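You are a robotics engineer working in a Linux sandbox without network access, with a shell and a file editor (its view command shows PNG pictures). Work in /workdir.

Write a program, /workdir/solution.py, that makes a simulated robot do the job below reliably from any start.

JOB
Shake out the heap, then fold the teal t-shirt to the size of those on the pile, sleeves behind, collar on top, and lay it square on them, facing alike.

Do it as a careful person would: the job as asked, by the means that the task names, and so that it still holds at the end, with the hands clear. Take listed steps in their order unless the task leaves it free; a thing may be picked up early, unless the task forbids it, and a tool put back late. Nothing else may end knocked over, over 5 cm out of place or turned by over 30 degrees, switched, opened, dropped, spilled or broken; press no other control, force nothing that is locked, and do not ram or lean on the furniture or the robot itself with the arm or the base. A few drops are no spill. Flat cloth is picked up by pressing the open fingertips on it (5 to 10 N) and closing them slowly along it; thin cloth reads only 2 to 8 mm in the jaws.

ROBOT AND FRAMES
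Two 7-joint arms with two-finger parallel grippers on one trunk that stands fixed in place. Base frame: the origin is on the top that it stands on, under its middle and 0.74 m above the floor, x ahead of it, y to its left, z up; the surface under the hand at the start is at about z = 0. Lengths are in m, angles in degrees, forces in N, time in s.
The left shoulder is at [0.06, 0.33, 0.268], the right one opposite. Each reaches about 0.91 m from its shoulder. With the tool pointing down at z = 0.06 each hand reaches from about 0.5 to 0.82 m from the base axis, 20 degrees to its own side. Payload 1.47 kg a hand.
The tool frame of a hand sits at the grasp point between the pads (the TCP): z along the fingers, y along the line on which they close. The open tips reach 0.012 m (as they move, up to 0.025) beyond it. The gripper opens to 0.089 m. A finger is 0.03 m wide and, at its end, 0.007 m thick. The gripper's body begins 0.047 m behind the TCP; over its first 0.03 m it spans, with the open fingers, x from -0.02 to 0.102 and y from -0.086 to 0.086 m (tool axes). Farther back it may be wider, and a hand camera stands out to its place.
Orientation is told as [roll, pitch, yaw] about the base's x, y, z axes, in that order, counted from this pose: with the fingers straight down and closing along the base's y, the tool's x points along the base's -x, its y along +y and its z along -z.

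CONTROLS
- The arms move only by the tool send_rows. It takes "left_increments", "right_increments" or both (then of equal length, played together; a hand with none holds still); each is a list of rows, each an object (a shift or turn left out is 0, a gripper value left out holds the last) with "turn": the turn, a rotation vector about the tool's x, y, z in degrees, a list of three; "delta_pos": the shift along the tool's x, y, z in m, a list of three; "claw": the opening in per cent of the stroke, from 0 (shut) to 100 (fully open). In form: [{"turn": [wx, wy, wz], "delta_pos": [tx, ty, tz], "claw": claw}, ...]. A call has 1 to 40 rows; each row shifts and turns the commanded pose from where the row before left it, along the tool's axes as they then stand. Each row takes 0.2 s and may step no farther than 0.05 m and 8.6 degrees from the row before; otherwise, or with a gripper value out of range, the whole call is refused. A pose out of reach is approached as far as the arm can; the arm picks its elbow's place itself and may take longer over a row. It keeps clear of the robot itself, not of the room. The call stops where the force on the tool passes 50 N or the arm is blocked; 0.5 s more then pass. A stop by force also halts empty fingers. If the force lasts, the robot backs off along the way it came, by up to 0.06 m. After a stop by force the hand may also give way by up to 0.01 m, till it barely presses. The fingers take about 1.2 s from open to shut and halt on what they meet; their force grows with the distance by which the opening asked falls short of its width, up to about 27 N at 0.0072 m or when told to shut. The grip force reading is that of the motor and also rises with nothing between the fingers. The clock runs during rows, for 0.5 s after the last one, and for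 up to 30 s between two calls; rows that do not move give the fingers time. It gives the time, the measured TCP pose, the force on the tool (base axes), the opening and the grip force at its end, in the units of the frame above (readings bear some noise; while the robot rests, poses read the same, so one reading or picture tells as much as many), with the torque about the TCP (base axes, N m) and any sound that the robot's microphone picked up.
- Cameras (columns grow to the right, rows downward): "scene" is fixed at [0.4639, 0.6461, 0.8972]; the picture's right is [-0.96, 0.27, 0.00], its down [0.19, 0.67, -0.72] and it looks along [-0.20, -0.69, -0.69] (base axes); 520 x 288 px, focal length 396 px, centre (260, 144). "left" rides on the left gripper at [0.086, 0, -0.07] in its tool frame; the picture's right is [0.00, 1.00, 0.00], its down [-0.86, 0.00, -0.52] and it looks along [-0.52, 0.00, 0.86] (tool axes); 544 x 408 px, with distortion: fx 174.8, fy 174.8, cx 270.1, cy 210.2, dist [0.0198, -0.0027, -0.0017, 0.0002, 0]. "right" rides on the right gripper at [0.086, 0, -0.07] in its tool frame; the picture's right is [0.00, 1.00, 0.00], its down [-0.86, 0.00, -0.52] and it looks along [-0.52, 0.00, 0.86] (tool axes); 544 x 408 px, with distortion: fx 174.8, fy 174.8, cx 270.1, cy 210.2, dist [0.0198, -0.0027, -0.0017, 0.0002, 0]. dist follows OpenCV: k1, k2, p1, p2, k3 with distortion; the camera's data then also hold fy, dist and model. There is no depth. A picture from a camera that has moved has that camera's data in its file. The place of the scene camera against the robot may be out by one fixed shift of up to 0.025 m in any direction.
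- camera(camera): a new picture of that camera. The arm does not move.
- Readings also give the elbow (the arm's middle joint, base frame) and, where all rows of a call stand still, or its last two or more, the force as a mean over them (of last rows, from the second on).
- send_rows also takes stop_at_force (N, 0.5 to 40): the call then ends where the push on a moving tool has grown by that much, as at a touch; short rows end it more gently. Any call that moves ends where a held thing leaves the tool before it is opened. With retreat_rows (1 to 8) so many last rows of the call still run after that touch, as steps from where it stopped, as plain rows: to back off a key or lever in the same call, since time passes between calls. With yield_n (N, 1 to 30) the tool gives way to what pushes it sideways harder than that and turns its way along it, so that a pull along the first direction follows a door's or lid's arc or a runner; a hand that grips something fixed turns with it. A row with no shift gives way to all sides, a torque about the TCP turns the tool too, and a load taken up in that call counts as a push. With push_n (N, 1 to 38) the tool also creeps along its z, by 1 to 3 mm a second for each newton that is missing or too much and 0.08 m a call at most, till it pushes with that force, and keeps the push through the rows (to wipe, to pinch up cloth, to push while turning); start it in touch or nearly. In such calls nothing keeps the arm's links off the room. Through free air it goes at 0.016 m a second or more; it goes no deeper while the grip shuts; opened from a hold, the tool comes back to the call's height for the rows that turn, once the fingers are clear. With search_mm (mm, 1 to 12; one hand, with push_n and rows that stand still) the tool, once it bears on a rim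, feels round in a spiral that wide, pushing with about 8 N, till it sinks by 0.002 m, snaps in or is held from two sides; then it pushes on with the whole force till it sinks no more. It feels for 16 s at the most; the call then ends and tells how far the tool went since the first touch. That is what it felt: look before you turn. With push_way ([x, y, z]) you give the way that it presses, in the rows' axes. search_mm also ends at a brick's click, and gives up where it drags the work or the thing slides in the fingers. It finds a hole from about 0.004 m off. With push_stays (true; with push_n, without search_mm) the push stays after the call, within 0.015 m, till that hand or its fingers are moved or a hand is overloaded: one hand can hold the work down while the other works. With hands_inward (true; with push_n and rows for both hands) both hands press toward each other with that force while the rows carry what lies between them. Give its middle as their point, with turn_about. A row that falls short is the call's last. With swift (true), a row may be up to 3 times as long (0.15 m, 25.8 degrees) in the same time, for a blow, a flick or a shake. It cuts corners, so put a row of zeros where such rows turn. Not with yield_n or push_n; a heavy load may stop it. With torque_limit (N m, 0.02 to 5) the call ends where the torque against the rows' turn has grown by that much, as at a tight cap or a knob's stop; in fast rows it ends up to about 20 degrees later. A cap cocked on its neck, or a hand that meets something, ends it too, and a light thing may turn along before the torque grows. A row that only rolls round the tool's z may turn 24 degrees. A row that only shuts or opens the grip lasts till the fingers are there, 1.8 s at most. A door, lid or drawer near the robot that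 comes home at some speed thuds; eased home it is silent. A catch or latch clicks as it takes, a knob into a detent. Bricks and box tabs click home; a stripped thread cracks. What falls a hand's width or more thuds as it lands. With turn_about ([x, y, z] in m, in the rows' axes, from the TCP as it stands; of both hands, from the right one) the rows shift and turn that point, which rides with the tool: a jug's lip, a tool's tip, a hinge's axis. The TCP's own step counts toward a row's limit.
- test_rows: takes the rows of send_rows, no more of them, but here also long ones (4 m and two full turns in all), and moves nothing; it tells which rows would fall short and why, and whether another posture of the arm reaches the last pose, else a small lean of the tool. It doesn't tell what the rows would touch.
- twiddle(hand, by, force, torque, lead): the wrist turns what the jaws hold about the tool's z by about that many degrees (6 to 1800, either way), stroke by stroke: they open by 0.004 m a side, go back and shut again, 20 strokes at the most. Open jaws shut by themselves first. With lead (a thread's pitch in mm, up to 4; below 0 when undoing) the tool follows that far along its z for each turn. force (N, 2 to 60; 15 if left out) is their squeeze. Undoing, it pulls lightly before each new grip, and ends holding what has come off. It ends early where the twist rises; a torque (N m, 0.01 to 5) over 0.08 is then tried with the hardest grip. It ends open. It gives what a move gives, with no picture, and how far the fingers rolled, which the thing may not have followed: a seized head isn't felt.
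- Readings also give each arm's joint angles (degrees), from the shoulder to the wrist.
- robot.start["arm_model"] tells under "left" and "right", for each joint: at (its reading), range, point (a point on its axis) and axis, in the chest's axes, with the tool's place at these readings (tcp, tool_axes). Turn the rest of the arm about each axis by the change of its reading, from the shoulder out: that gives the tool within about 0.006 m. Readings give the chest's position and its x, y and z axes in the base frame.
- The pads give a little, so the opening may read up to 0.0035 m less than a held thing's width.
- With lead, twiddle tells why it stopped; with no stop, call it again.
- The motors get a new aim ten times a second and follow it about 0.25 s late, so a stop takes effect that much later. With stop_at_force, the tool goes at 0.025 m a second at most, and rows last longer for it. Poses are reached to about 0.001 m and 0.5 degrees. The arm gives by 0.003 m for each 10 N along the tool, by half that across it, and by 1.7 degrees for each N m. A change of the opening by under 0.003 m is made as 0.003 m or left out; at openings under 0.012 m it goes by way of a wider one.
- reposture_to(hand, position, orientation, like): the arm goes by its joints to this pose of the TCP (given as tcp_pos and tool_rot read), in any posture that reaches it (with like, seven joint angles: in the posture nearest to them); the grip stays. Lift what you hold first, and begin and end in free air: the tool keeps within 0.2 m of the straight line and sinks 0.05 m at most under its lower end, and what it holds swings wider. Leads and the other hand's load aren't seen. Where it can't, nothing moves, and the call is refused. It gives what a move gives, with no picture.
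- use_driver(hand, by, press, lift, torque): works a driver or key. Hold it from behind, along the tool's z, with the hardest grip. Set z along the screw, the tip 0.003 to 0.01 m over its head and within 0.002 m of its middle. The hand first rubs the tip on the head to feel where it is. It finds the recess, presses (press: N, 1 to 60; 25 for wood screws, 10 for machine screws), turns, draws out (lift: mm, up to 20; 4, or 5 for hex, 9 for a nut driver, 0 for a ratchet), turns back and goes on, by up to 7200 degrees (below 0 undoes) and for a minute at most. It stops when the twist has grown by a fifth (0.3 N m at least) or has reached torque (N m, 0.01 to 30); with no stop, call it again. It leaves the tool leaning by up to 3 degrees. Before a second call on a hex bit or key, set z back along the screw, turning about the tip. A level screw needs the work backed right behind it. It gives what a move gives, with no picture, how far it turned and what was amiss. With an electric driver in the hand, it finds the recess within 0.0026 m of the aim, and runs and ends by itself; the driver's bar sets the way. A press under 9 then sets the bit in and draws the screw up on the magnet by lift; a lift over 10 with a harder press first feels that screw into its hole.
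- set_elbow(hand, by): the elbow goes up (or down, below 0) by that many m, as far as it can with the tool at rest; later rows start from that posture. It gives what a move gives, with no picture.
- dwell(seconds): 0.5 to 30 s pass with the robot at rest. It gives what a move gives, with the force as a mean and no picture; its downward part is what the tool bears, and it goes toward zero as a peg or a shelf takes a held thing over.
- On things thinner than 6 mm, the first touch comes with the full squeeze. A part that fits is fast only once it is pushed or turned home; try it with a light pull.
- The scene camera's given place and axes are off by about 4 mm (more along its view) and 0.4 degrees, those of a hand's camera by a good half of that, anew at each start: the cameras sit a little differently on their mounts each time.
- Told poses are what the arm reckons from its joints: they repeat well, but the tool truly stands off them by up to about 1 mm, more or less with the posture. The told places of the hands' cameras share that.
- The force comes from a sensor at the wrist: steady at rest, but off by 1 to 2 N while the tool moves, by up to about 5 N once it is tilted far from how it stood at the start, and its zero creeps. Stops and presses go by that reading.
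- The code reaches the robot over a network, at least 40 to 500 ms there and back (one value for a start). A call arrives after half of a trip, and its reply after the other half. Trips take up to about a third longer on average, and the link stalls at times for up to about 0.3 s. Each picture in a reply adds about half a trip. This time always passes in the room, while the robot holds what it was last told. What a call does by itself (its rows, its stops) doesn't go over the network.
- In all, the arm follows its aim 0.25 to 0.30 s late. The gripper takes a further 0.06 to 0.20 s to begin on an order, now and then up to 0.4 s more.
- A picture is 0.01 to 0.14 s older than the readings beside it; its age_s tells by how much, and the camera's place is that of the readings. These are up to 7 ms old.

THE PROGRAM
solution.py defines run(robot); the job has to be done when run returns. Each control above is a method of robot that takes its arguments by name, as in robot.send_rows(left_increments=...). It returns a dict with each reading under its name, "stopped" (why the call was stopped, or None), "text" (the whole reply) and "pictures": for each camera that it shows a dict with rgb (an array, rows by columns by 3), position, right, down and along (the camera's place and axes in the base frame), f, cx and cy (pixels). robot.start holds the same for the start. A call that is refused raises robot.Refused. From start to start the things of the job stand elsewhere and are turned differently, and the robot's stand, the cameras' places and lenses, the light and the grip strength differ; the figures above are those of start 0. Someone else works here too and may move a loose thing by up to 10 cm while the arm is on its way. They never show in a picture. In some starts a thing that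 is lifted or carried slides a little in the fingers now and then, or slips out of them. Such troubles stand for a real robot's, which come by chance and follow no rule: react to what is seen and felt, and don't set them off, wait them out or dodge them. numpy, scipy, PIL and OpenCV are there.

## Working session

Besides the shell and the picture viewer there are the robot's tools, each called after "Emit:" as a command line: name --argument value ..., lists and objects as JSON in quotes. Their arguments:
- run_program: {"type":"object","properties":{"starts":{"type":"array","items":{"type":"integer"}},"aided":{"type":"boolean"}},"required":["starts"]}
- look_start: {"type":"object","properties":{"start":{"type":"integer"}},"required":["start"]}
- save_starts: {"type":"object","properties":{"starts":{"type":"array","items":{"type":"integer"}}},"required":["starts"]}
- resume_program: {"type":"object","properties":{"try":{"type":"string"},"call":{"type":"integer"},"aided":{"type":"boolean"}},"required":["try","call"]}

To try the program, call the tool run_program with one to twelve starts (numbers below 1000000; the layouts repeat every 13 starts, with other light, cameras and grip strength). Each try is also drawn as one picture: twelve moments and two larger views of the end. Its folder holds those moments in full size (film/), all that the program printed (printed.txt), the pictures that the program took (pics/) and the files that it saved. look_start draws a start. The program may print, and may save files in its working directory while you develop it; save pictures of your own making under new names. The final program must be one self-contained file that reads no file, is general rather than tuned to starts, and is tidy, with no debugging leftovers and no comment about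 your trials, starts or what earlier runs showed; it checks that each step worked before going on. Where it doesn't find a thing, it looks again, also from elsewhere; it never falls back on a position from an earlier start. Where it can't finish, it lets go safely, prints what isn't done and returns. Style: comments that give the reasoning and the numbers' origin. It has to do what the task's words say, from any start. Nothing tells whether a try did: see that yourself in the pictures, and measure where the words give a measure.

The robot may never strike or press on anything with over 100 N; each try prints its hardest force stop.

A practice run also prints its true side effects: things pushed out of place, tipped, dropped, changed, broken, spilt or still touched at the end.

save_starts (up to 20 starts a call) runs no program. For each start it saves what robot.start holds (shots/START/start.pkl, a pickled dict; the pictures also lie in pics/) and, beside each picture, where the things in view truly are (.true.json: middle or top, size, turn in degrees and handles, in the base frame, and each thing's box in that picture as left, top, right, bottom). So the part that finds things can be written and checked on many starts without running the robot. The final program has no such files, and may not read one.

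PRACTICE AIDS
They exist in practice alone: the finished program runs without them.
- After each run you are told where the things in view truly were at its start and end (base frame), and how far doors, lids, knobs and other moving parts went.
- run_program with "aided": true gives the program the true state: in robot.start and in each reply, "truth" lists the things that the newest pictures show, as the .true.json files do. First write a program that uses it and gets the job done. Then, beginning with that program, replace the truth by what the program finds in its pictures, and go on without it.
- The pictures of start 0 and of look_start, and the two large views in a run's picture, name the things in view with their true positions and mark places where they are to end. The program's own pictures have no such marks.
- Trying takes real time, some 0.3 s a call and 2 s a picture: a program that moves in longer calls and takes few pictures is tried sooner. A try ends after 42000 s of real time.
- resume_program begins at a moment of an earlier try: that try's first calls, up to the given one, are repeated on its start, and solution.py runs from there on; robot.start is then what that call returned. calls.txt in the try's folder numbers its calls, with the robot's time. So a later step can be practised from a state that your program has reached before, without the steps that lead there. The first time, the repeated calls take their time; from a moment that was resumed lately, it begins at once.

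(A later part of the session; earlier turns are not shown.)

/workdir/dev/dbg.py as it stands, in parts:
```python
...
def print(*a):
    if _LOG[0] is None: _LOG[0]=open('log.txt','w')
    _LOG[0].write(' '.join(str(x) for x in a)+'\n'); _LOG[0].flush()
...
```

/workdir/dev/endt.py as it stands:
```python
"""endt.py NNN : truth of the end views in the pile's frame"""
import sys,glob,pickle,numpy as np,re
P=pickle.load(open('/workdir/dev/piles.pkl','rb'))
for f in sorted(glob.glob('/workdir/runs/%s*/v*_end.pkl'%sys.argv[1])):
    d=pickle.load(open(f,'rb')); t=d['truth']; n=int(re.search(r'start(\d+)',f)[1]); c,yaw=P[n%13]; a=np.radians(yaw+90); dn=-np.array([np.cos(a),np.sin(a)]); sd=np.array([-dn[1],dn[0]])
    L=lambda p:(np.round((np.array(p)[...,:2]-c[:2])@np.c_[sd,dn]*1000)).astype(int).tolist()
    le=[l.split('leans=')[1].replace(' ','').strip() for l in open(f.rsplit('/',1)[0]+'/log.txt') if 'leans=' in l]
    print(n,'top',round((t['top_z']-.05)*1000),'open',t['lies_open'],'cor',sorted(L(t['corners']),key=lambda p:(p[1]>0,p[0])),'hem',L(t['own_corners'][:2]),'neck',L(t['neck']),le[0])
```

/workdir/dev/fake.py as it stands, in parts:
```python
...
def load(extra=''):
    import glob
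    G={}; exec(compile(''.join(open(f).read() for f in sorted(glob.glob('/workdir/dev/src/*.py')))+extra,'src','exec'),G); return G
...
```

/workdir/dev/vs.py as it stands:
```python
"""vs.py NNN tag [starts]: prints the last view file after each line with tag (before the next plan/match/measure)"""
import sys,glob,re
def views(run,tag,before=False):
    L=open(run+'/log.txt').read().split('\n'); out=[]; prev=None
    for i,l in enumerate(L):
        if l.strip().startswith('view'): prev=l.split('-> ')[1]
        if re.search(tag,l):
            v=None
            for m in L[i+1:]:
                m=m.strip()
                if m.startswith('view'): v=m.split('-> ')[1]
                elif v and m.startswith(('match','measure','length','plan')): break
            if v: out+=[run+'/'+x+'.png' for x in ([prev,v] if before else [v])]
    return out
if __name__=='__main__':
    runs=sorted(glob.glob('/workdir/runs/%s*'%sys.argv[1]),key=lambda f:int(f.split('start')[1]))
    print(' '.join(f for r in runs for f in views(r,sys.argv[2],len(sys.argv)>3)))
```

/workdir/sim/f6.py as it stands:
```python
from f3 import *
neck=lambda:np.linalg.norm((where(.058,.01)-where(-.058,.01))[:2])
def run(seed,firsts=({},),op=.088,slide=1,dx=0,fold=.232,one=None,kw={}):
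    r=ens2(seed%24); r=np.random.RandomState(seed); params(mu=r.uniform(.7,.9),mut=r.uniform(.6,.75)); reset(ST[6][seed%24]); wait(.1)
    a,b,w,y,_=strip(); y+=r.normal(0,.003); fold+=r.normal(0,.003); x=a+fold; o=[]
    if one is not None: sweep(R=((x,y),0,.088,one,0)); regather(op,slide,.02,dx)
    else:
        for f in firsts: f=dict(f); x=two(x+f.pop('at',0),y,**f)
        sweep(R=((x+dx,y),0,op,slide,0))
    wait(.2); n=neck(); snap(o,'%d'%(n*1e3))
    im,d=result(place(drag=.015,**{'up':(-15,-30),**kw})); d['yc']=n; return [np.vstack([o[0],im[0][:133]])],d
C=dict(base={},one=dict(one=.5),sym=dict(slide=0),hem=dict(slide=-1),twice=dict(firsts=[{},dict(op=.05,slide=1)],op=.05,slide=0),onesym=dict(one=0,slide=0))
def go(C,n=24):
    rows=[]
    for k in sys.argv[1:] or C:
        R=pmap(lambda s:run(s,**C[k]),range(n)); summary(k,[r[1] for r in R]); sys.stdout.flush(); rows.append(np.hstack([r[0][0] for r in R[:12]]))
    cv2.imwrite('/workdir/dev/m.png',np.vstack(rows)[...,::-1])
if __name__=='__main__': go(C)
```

```bash
cd /workdir/dev; cat sm.py | head -40; cat seq.py; ls ../runs | tail -14; cat dbg.py | head -70
```

```text
"""sm.py NNN : one-line story of each run"""
import sys,glob,re
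for f in sorted(glob.glob('/workdir/runs/%s*/log.txt'%sys.argv[1]),key=lambda f:int(f.split('start')[1].split('/')[0])):
    o=[]; L=open(f).read().split('\n'); real=0;t=0
    for l in L:
        s=l.strip().split(' | h')[0].split(' -> ')[0]
        if s.startswith('['):
            real=re.search(r'real=(\d+)',s).group(1); t=re.search(r't=(\d+)',s).group(1)
            if 'STOP' in s and 'force on' not in s: o.append('STOP(%s)'%s.split('STOP')[1][:45])
            if '##' in s and 'hardest' not in s.split('##')[1] and 'stops so' not in s.split('##')[1]: o.append('##'+s.split('##')[1][:30])
        elif s.startswith('length'): o.append('L'+s.split('=')[1][1:4])
        elif s.startswith('match'): m=re.search(r'A0(\.\d+) print(\d).* s0(\.\d+)',s); o.append('M%s/%s%s'%(m[1],m[3],'p'*int(m[2])))
        elif s.startswith('sheet'): o.append('sh('+','.join(k[:3]+v[:3] for k,v in re.findall(r'(collar|length|hem|corner|print)=([\d.]+)',s) if float(v)>=1)+')')
        elif s.startswith('crease'): o.append('cr('+' '.join(re.findall(r'=-?0(\.\d+)',s))+')')
        elif s.startswith('stretched'): o.append('S'+s.split('=')[1][1:4])
        elif s.startswith('spread'): o.append(s.split('=')[1].split()[0])
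        elif s.startswith('flap top=True'): o.append('flap')
        elif s.startswith('measure'): o.append('[%s]'%'x'.join(re.findall(r'=0(\.\d+)',s))+'@%s'%t)
        elif s.startswith(('ridge','gathered','hang ','packet','fetched')): o.append(s.upper())
        elif s.startswith(('MISSED','FAILED','END','CRASH','REFUSED','no pile')): o.append(s.replace('why=the ','')[:60])
    print(f.split('/')[-2][9:],'t',t,'real',real,':',' '.join(o))
"""seq.py NNN starts... : views after each spread, one row per start"""
import sys,subprocess,numpy as np
from PIL import Image
from vs import views
rows=[]
for s in sys.argv[2:]:
    f=views('/workdir/runs/%s_start%s'%(sys.argv[1],s),'spread lay')[:6]
    subprocess.run(['python3','big.py','-c','6','-p','.002','-s','(.44,.54)']+f); rows.append(np.asarray(Image.open('m.png')))
Image.fromarray(np.vstack(rows)).save('m.png')
014_start36
014_start37
015_start38
015_start39
015_start40
015_start41
015_start42
015_start43
015_start44
015_start45
015_start46
015_start47
015_start48
015_start49


# ======== development logging (not part of the final program)
import time as _time, pickle as _pickle
from PIL import Image as _Image
_T0=_time.time()
_LOG=[None]; _R=[None]
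def print(*a):
    if _LOG[0] is None: _LOG[0]=open('log.txt','w')
    _LOG[0].write(' '.join(str(x) for x in a)+'\n'); _LOG[0].flush()
class Logged:
    def __init__(s,robot):
        s.r=robot; s.start=robot.start; s.Refused=robot.Refused; s.n=0; s.truth=robot.start.get('truth'); s.clock=0; _R[0]=s; s.job=None
    def __getattr__(s,name):
        f=getattr(s.r,name)
        def call(**kw):
            if _time.time()-_T0>V.get('limit',1e9)+(900 if s.job and getattr(s.job,'to_hem',None) is not None else 0): raise SystemExit('time limit')
            try: r=f(**kw)
            except s.Refused as e: print('REFUSED',name,str(e)[:150]); raise
            s.n+=1
            if r.get('truth'): s.truth=r['truth']
            if name=='camera': return r
            s.clock=r.get('clock')
            line=f"[{s.n}] t={r.get('clock')} real={_time.time()-_T0:.0f}"+(' repost' if name=='reposture_to' else '')
            for h in HANDS:
                if h+'_increments' in kw or kw.get('hand')==h:
                    line+=f" | {h[0].upper()} {_tab(r[h+'_tcp_pos'])} F{r[h+'_wrist_force']} g{r[h+'_finger_gap']*1000:.1f}"
            if r.get('stopped'): line+=' STOP '+r['stopped'][:110]
            for k in r:
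                if 'joints allow' not in k and 'hardest' not in k and 'stops so' not in k and not k.startswith(('left_','right_','chest','stopped')) and k not in('text','pictures','clock','truth','arm_model'): line+=' ## %s: %s'%(k[:50],str(r[k])[:70])
            print(line)
            with open('state.txt','a') as fh: fh.write(repr({'n':s.n,'kw':kw,**{k:v for k,v in r.items() if k not in('text','pictures')}})+'\n')
            return r
        return call
    def shirt(s):
        for t in s.truth or []:
            if t['name']=='teal t-shirt': return t
def _tab(p):
    j=_R[0].job
    return '(%.3f %.3f %.3f)'%((j.room.depth(p),j.room.run(p),p[2]) if j else tuple(p))
_NV=[0]
def _fmt(v):
    if isinstance(v,(float,np.floating)): return '%.3f'%v
    if isinstance(v,Pile): return 'mid %s w%.3f l%.3f top%.3f yaw%.1f'%(v.middle.round(3),v.width,v.length,v.top,heading(-v.frame.down)-90)
    if isinstance(v,Frame): return _tab([*v.origin,0])+' %.1f'%wrap(heading(v.down)-_R[0].job.room.angle)
    if isinstance(v,Match): return _fmt(v.frame)+' side%d s%.2f '%(v.side,v.score)+' '.join('%.2f'%x for x in v.parts.values())
    if isinstance(v,Cloth): return 'A%.3f print%d'%(v.area,v.print is not None)
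    if isinstance(v,dict) and ('collar',1) in v: return ' '.join('%s %.2f %.2f'%(k[:4],v[k,-1],v[k,1]) for k in('collar','shoulder','sleeve','side','hem'))
    return str(v)
def note(tag,view=None,photos=False,**more):
    robot=_R[0]; t=robot.shirt()
    line='    '+tag+' '+' '.join(f'{k}={_fmt(v)}' for k,v in more.items())
    if tag=='plan': line+=' cpu %.0f'%_time.process_time()
    if t and (not more or view): line+=' | h '+' '.join(_tab(c) for c in t['own_corners'])+' n '+_tab(t['neck'])+f" open {t['lies_open']} top {t['top_z']}"
    if view is not None or (photos and V.get('photos')):
        _NV[0]+=1; name=f"v{_NV[0]:02d}_{tag.replace(' ','_')}"; line+=' -> '+name
    print(line)
    if view is not None:
        im=view.rgb.copy(); pt=lambda m:tuple(int(round(x)) for x in view.cell(np.asarray(m)[:2])[::-1])
        if t:
            for k,c in enumerate(t['own_corners']+[t['neck']]): cv2.putText(im,'hhssn'[k],np.add(pt(c),(-3,3)),0,0.35,(255,255,0),1)
        _Image.fromarray(im).save(name+'.png')
        _pickle.dump({'shots':view.shots,'corner':view.room.corner,'angle':view.room.angle,'truth':t,'all':robot.truth},open(name+'.pkl','wb'))
    elif photos and V.get('photos'):
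        ims=[robot.camera(camera=c)['pictures'][c]['rgb'] for c in ('left','right','scene')]
        _Image.fromarray(np.hstack([np.pad(i,[(0,408-min(408,i.shape[0])),(0,0),(0,0)])[:408] for i in ims])).save(name+'.jpg',quality=92)
```

```bash
cd /workdir/dev; python3 seq.py 015 40 43 44 46 49; echo
```

```text
(no output)
```

View /workdir/dev/m.png

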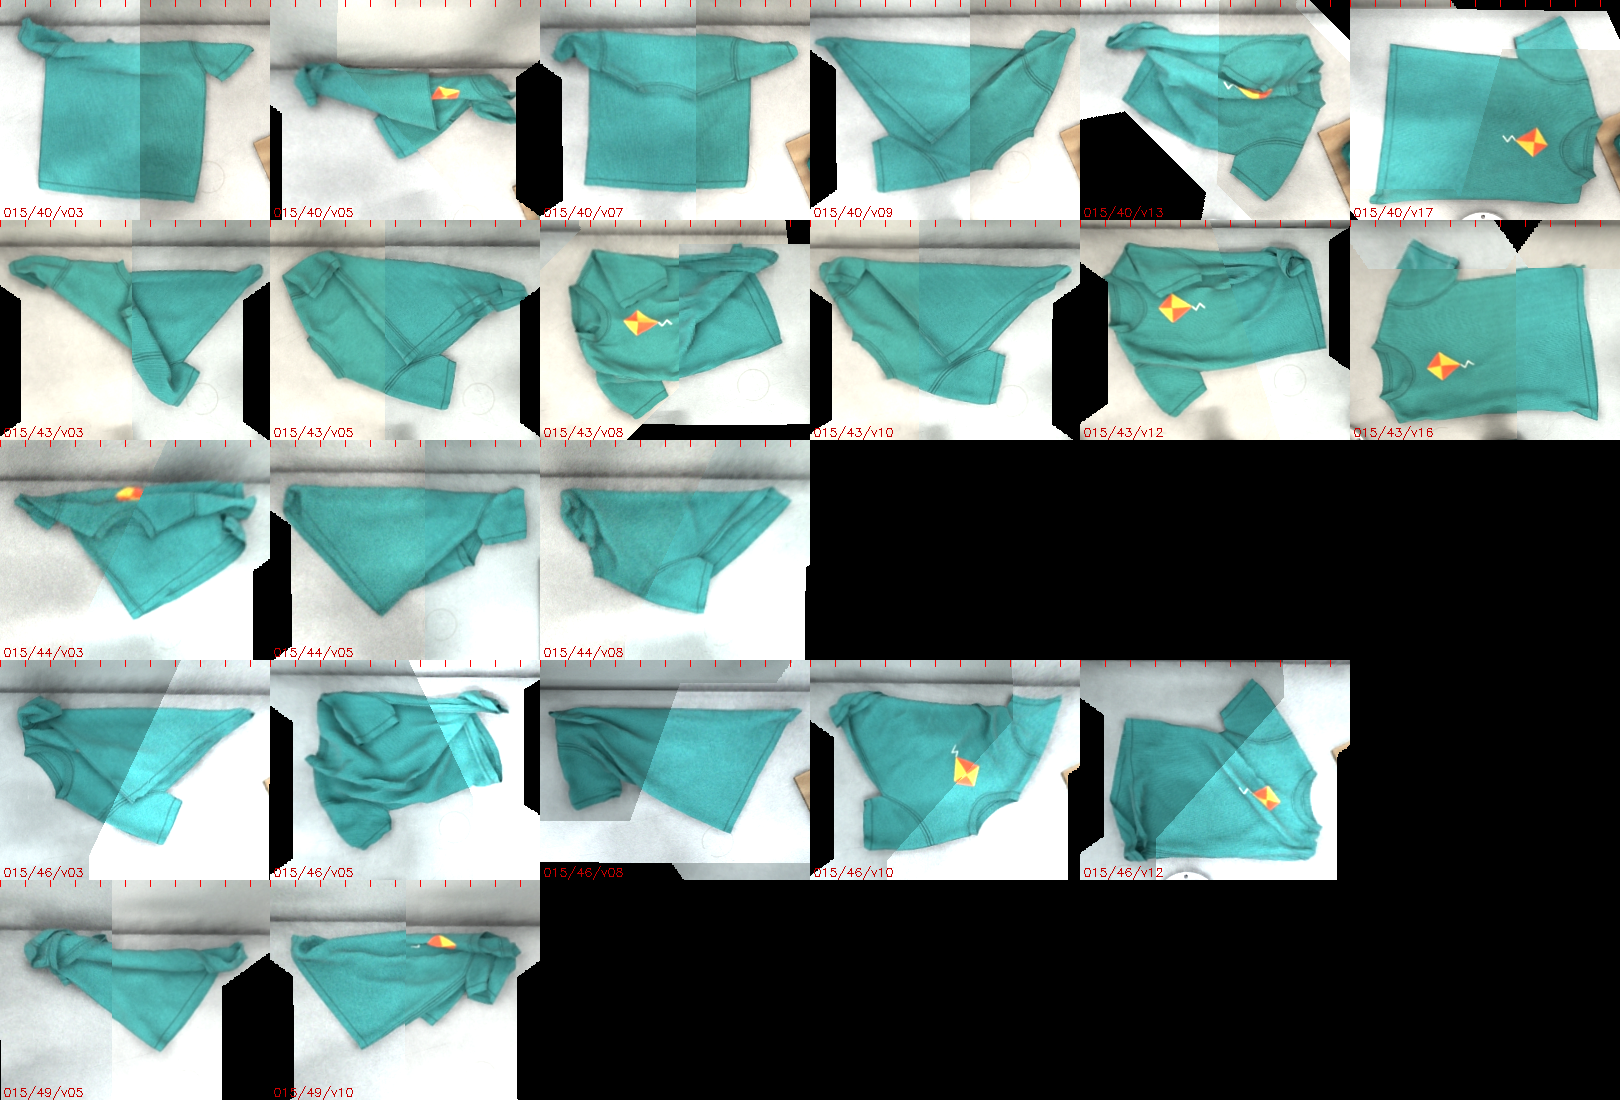

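```bash
cd /workdir/dev; python3 sm.py 015 | cut -c1-700
```

```text
38 t 318 real 7291 : M.028/.37 L.43 S.44 flip+1 M.078/.71p S.35 tuck-1 sh() cr(.011 .098 .114 .284) S.36 tuck+1 sh() cr(.003 .090 .090 .251) second [.176x.431x.005]@159 RIDGE GAPS=[7.1, 8.4] TILTS=[-36, -12] GATHERED GAP=6.400 PACKET THICKNESS=0.035 SHIFT=[-0.006 -0.008] COLLAR=[-0.012  0.012] OVERHANG=[-0.    -0.001 -0.006  0.003] FETCHED  M.039/.40 L.24 L.30 END time limit
39 t 378 real 7840 : M.029/.32 L.43 S.44 flip+1 M.106/.43 L.43 S.45 flip+1 M.060/.44 L.45 S.45 flip+1 M.096/.70 S.33 flip+1 sh() cr(.007 .115 .138 .292) S.36 tuck-1 sh() cr(.004 .084 .082 .233) second [.172x.435x.005]@292 RIDGE GAPS=[7.6] TILTS=[0] GATHERED GAP=7.600 PACKET THICKNESS=0.044 SHIFT=[ 0.003 -0.013] COLLAR=[-0.01   0.004] OVERHANG=[-0.     0.001 -0.004 -0.002] FETCHED  M.027/.24p END time limit
40 t 405 real 8117 : M.026/.29 L.38 S.38 flip+1 M.106/.46 L.36 S.36 flip+1 M.040/.32p L.44 S.43 flip+1 M.104/.44 L.47 S.45 flip+1 M.095/.77 flap FAILED arms have no room for spreading the shirt M.095/.77 REFUSED reposture_to it found no way there; nothing moved REFUSED reposture_to it found no way there; nothing moved REFUSED reposture_to it found no way there; nothing moved REFUSED reposture_to it found no way there; nothing moved REFUSED reposture_to it found no way there; nothing moved REFUSED reposture_to it found no way there; nothing moved S.33 flip+1 sh(len1.3,hem4.3,cor1.5,pri1.5) M.088/.54p S.35 tuck-1 sh() cr(.005 .099 .115 .307) S.36 tuck+1 END time limit
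41 t 330 real 7329 : M.028/.34 L.42 S.44 flip+1 M.073/.70p S.34 tuck-1 sh() cr(.009 .110 .115 .236) S.36 tuck+1 sh() cr(.003 .088 .082 .219) second [.168x.428x.007]@169 RIDGE GAPS=[8.0] TILTS=[-1] GATHERED GAP=7.700 PACKET THICKNESS=0.039 SHIFT=[-0.02  -0.011] COLLAR=NONE OVERHANG=[ 0.016  0.016 -0.008  0.006] FETCHED  M.035/.36p L.35 L.39 S.42 flip+1 END time limit
42 t 338 real 7291 : M.026/.30 L.26 L.38 S.41 flip+1 M.076/.69p S.35 tuck-1 sh() cr(.005 .108 .112 .259) S.36 tuck+1 sh() cr(.003 .085 .084 .229) second [.170x.433x.004]@214 RIDGE GAPS=[8.1, 8.4] TILTS=[-36, -12] GATHERED GAP=7.100 PACKET THICKNESS=0.043 SHIFT=[-0.005 -0.005] COLLAR=[-0.006  0.008] OVERHANG=[-0.007  0.003 -0.007  0.009] FETCHED  M.039/.35p END time limit
43 t 400 real 8115 : M.026/.30 L.45 S.45 flip+1 M.060/.35 L.36 S.40 flip+1 M.089/.60 flap S.32 flip+1 sh(len1.3,hem2.6,pri1.2) M.094/.55p L.43 S.45 flip+1 M.085/.71 flap S.33 flip+1 sh(hem1.5) M.099/.72p S.35 tuck-1 sh() cr(.009 .086 .097 .288) S.36 tuck+1 sh() cr(.003 .095 .093 .239) second [.180x.434x.004]@370 RIDGE GAPS=[9.2, 8.8] TILTS=[-12, -36] END time limit
44 t 341 real 7240 : M.026/.28 L.42 S.40 flip+1 M.070/.45 L.45 S.45 flip+1 M.076/.40 L.30 L.38 S.43 flip+1 M.070/.48 L.26 L.29 END time limit
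45 t 340 real 7228 : M.027/.30 L.34 L.41 S.43 flip+1 M.095/.78p flap S.32 tuck-1 sh() cr(.003 .128 .139 .283) S.36 tuck+1 sh() cr(.005 .086 .087 .248) second [.174x.428x.005]@211 RIDGE GAPS=[7.8, 9.2] TILTS=[-36, 0] GATHERED GAP=7.000 PACKET THICKNESS=0.032 SHIFT=[-0.004 -0.009] COLLAR=NONE OVERHANG=[-0.004  0.002 -0.001 -0.001] FETCHED  M.034/.37p L.39 END time limit
46 t 335 real 7280 : M.029/.32 L.38 S.39 flip+1 M.074/.70 flap S.32 flip+1 M.081/.45 L.42 S.43 flip+1 M.078/.45 L.37 S.43 flip+1 M.096/.70p S.33 tuck-1 sh() cr(.031 .126 .122 .269) S.36 FAILED arms have no room for laying the shirt down M.074/.47 END time limit
47 t 323 real 7222 : M.025/.28 L.39 S.43 flip+1 M.084/.73p flap S.34 tuck-1 sh() cr(.008 .138 .129 .222) S.35 tuck+1 sh() cr(.006 .082 .085 .236) second [.178x.427x.004]@175 RIDGE GAPS=[7.0] TILTS=[0] GATHERED GAP=7.800 PACKET THICKNESS=0.035 SHIFT=[-0.006 -0.01 ] COLLAR=[-0.006  0.01 ] OVERHANG=[ 0.001 -0.003 -0.004  0.002] FETCHED  M.031/.40 L.37 S.43 flip+1 M.090/.74p S.33 END time limit
48 t 351 real 7253 : M.028/.34 L.41 S.44 flip+1 M.082/.75p S.35 tuck-1 sh(cor1.2) M.116/.68p S.35 tuck+1 sh() cr(.005 .107 .113 .274) S.36 tuck-1 sh() cr(.002 .088 .091 .239) second [.177x.439x.010]@222 RIDGE GAPS=[4.2] TILTS=[0] GATHERED GAP=7.200 PACKET THICKNESS=0.033 SHIFT=[-0.002  0.004] COLLAR=NONE OVERHANG=[-0.004 -0.     0.003 -0.014] FETCHED  M.035/.37p L.31 END time limit
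49 t 303 real 7366 : M.024/.27 FAILED shirt stays tangled M.030/.29 L.38 S.42 flip+1 M.048/.41 L.38 FAILED arms have no room for spreading the shirt M.053/.37 L.40 S.38 flip+1 M.064/.43p FAILED shirt stays tangled M.029/.37p END time limit
```

```bash
cd /workdir/dev; python3 big.py -c 4 -p .0008 -s '(.32,.32)' -z .075 ../runs/015*/v*_end.pkl; python3 endt.py 015; python3 - <<'E'
import pickle,glob
d=pickle.load(open(sorted(glob.glob('../runs/015_start47/v*_end.pkl'))[0],'rb'))
for t in d['all']: print(t)
E
```

```text
38 top 48 open 0.26 cor [[-87, -95], [82, -108], [-74, 110], [84, 99]] hem [[-27, -76], [13, -79]] neck [-4, -101] ['right',-61,0,[0,0],[-15,0],[-30,0],[-30,0],[-30,0],[-45,0],[-45,0],[-30,0],[-30,0]]
39 top 44 open 0.25 cor [[-81, -100], [87, -101], [-88, 98], [83, 98]] hem [[-13, -78], [34, -52]] neck [10, -95] ['right',-97,6,[15,-6],[0,-6],[0,-6],[0,-6],[-15,-6],[-45,-7],[-45,-7],[-45,-7],[-30,-6]]
41 top 59 open 0.25 cor [[-36, -124], [110, -86], [-66, 72], [83, 113]] hem [[-40, -78], [35, -64]] neck [39, -104] ['right',-86,0,[0,0],[-15,0],[0,0],[-15,0],[-15,0],[-30,0],[-30,0],[-15,0],[-30,0]]
42 top 55 open 0.24 cor [[-82, -92], [76, -108], [-57, 101], [92, 80]] hem [[-40, -90], [22, -87]] neck [-5, -100] ['right',-91,0,[0,0],[-15,0],[-15,0],[0,0],[-15,0],[-30,0],[-30,0],[-30,0],[-30,0]]
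45 top 54 open 0.26 cor [[-91, -97], [66, -119], [-81, 113], [92, 83]] hem [[-39, -69], [19, -82]] neck [-2, -109] ['right',-100,0,[0,0],[-15,0],[-15,0],[-15,0],[-15,0],[-30,0],[-30,0],[-15,0],[0,0]]
47 top 46 open 0.27 cor [[-84, -96], [81, -106], [-84, 114], [90, 94]] hem [[-13, -44], [40, -71]] neck [4, -102] ['right',-96,0,[0,0],[-15,0],[-15,0],[-15,0],[-15,0],[-30,0],[-30,0],[0,0],[15,0]]
48 top 48 open 0.24 cor [[-87, -101], [70, -107], [-95, 63], [90, 89]] hem [[-66, -56], [38, -108]] neck [28, -82] ['right',-69,6,[15,-6],[-15,-6],[-15,-6],[-15,-6],[-15,-6],[-30,-6],[-30,-6],[-15,-6],[0,-6]]
{'name': 'teal t-shirt', 'centre': [0.266, -0.418, 0.067], 'corners': [[0.174, -0.493, 0.05], [0.373, -0.516, 0.061], [0.389, -0.351, 0.059], [0.182, -0.318, 0.067]], 'top_z': 0.096, 'own_corners': [[0.327, -0.413, 0.074], [0.345, -0.47, 0.059], [0.289, -0.406, 0.069], [0.299, -0.443, 0.077]], 'lies_open': 0.27, 'neck': [0.381, -0.439, 0.067]}
{'name': 'folded teal t-shirt', 'centre': [0.281, -0.419, 0.039], 'size': [0.189, 0.229, 0.021], 'yaw': -99.0, 'tilt': 0, 'foot_top_z': [0.029, 0.05]}
{'name': 'folded teal t-shirt', 'centre': [0.288, -0.425, 0.018], 'size': [0.189, 0.229, 0.021], 'yaw': -100.0, 'tilt': 0, 'foot_top_z': [0.006, 0.03]}
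{'name': 'display board', 'centre': [0.285, -0.418, 0.004], 'size': [0.224, 0.27, 0.008], 'yaw': -100.0, 'tilt': 0, 'foot_top_z': [0.0, 0.008]}
```

View /workdir/dev/m.png

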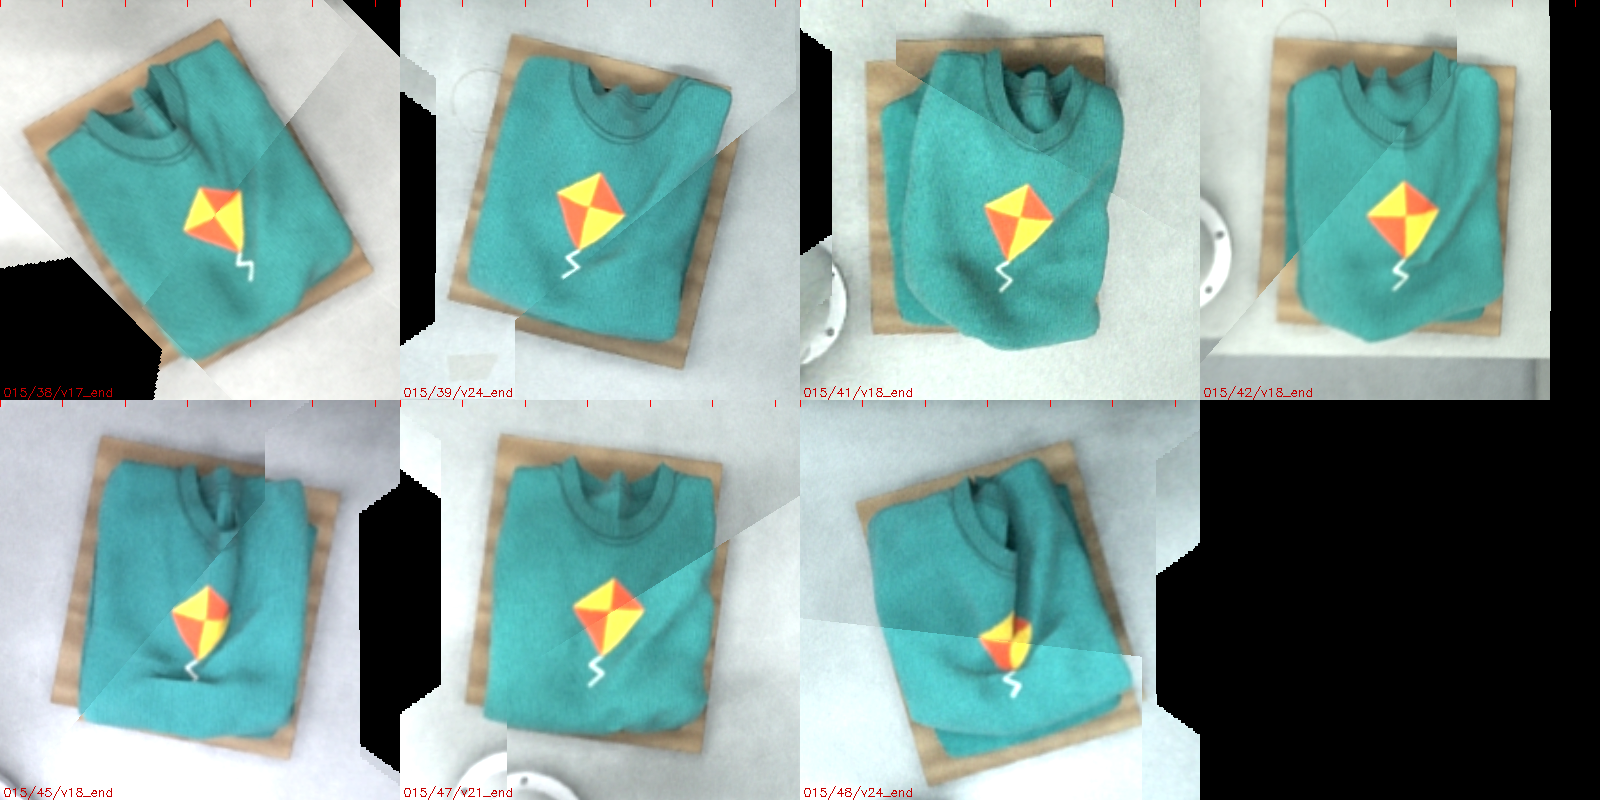

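```bash
cd /workdir/sim; cat f8.py; echo ------; cat f7.py; ls -t | head -20
```

```text
from f7 import *
from f4 import spread
def packet(s):
    seed=s%36; par(seed); reset(G7[seed][0]); S.hands=copy.deepcopy(G7[seed][1]); ref=place(drag=.015,**(dict(up=(0,-15),lp=-30,mp=-20,ep=-10) if s<36 else dict(up=(-10,-20),peel=-.08))); return state(),S.fixed,ref
if not os.path.exists('pk8.pkl'): pickle.dump(pmap(packet,range(48)),open('pk8.pkl','wb'))
PK=pickle.load(open('pk8.pkl','rb'))
def run(seed,ops=(),**kw):
    par(seed%36); reset(PK[seed][0]); S.fixed=PK[seed][1]; ref=PK[seed][2]; c=ref-[.047+.112,0]; wait(.1)
    for y,x,yaw in ops: spread(c+[y,x],yaw,**kw)
    return result(ref)
A=[(.035,0,90),(.1,0,90),(.165,0,0)]
def go(V):
    R=pmap(run,range(48)); summary('none',[r[1] for r in R]); worst=np.argsort([min(r[1]['col'],r[1]['face']) for r in R])[:18][[0,1,2,3,4,5,6,8,10,12,14,16]]; rows=[np.hstack([R[k][0][0][:133] for k in worst])]
    for ops,kw in V:
        R=pmap(lambda s:run(s,ops,**kw),range(48)); summary((len(ops),kw),[r[1] for r in R]); rows.append(np.hstack([R[k][0][0][:133] for k in worst]))
    cv2.imwrite('/workdir/dev/m.png',np.vstack(rows)[...,::-1])
if __name__=='__main__': go([(A,dict(most=2)),(A,dict(most=9)),(A*2,dict(most=4)),(A*2,dict(most=4,a=.06))])
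------
from f6 import *
def gath(seed):
    r=ens2(seed%24); r=np.random.RandomState(seed); par(seed); reset(ST[6][seed%24]); wait(.3)
    a,b,w,y,_=strip(); y+=r.normal(0,.003); x=two(a+.235+r.normal(0,.003),y); sweep(R=((x,y),0,.088,1,0)); wait(.2)
    return state(),copy.deepcopy(S.hands)
def par(seed): ens2(seed%24); r=np.random.RandomState(seed+99); params(mu=r.uniform(.6,.9),mut=r.uniform(.55,.75),c=r.uniform(.0125,.016))
if not os.path.exists('g7.pkl'): pickle.dump(pmap(gath,range(36)),open('g7.pkl','wb'))
G7=pickle.load(open('g7.pkl','rb'))
def run(seed,**kw):
    par(seed); reset(G7[seed][0]); S.hands=copy.deepcopy(G7[seed][1]); n=neck(); im,d=result(place(**{'drag':.015,'up':(-15,-30),**kw})); d['yc']=n; return [im[0][:133]],d
import f6; f6.run=run
if __name__=='__main__': go(dict(flat=dict(up=(0,-15),lp=-30,mp=-20,ep=-10),base={},more=dict(up=(-35,-45)),hem=dict(peel=.1),col=dict(peel=-.08),fast=dict(speed=.4),steep=dict(up=(-30,-60),lp=-65,mp=-55,ep=-45)))
pk8.pkl
f8.py
g7.pkl
f7.py
f1.py
f6.py
pk5.pkl
f5.py
pk4.pkl
f4.py
f3.out
f3.py
pk2.pkl
f2.py
gath.pkl
e2.py
e1.py
ops.py
packets.pkl
d9.py
```

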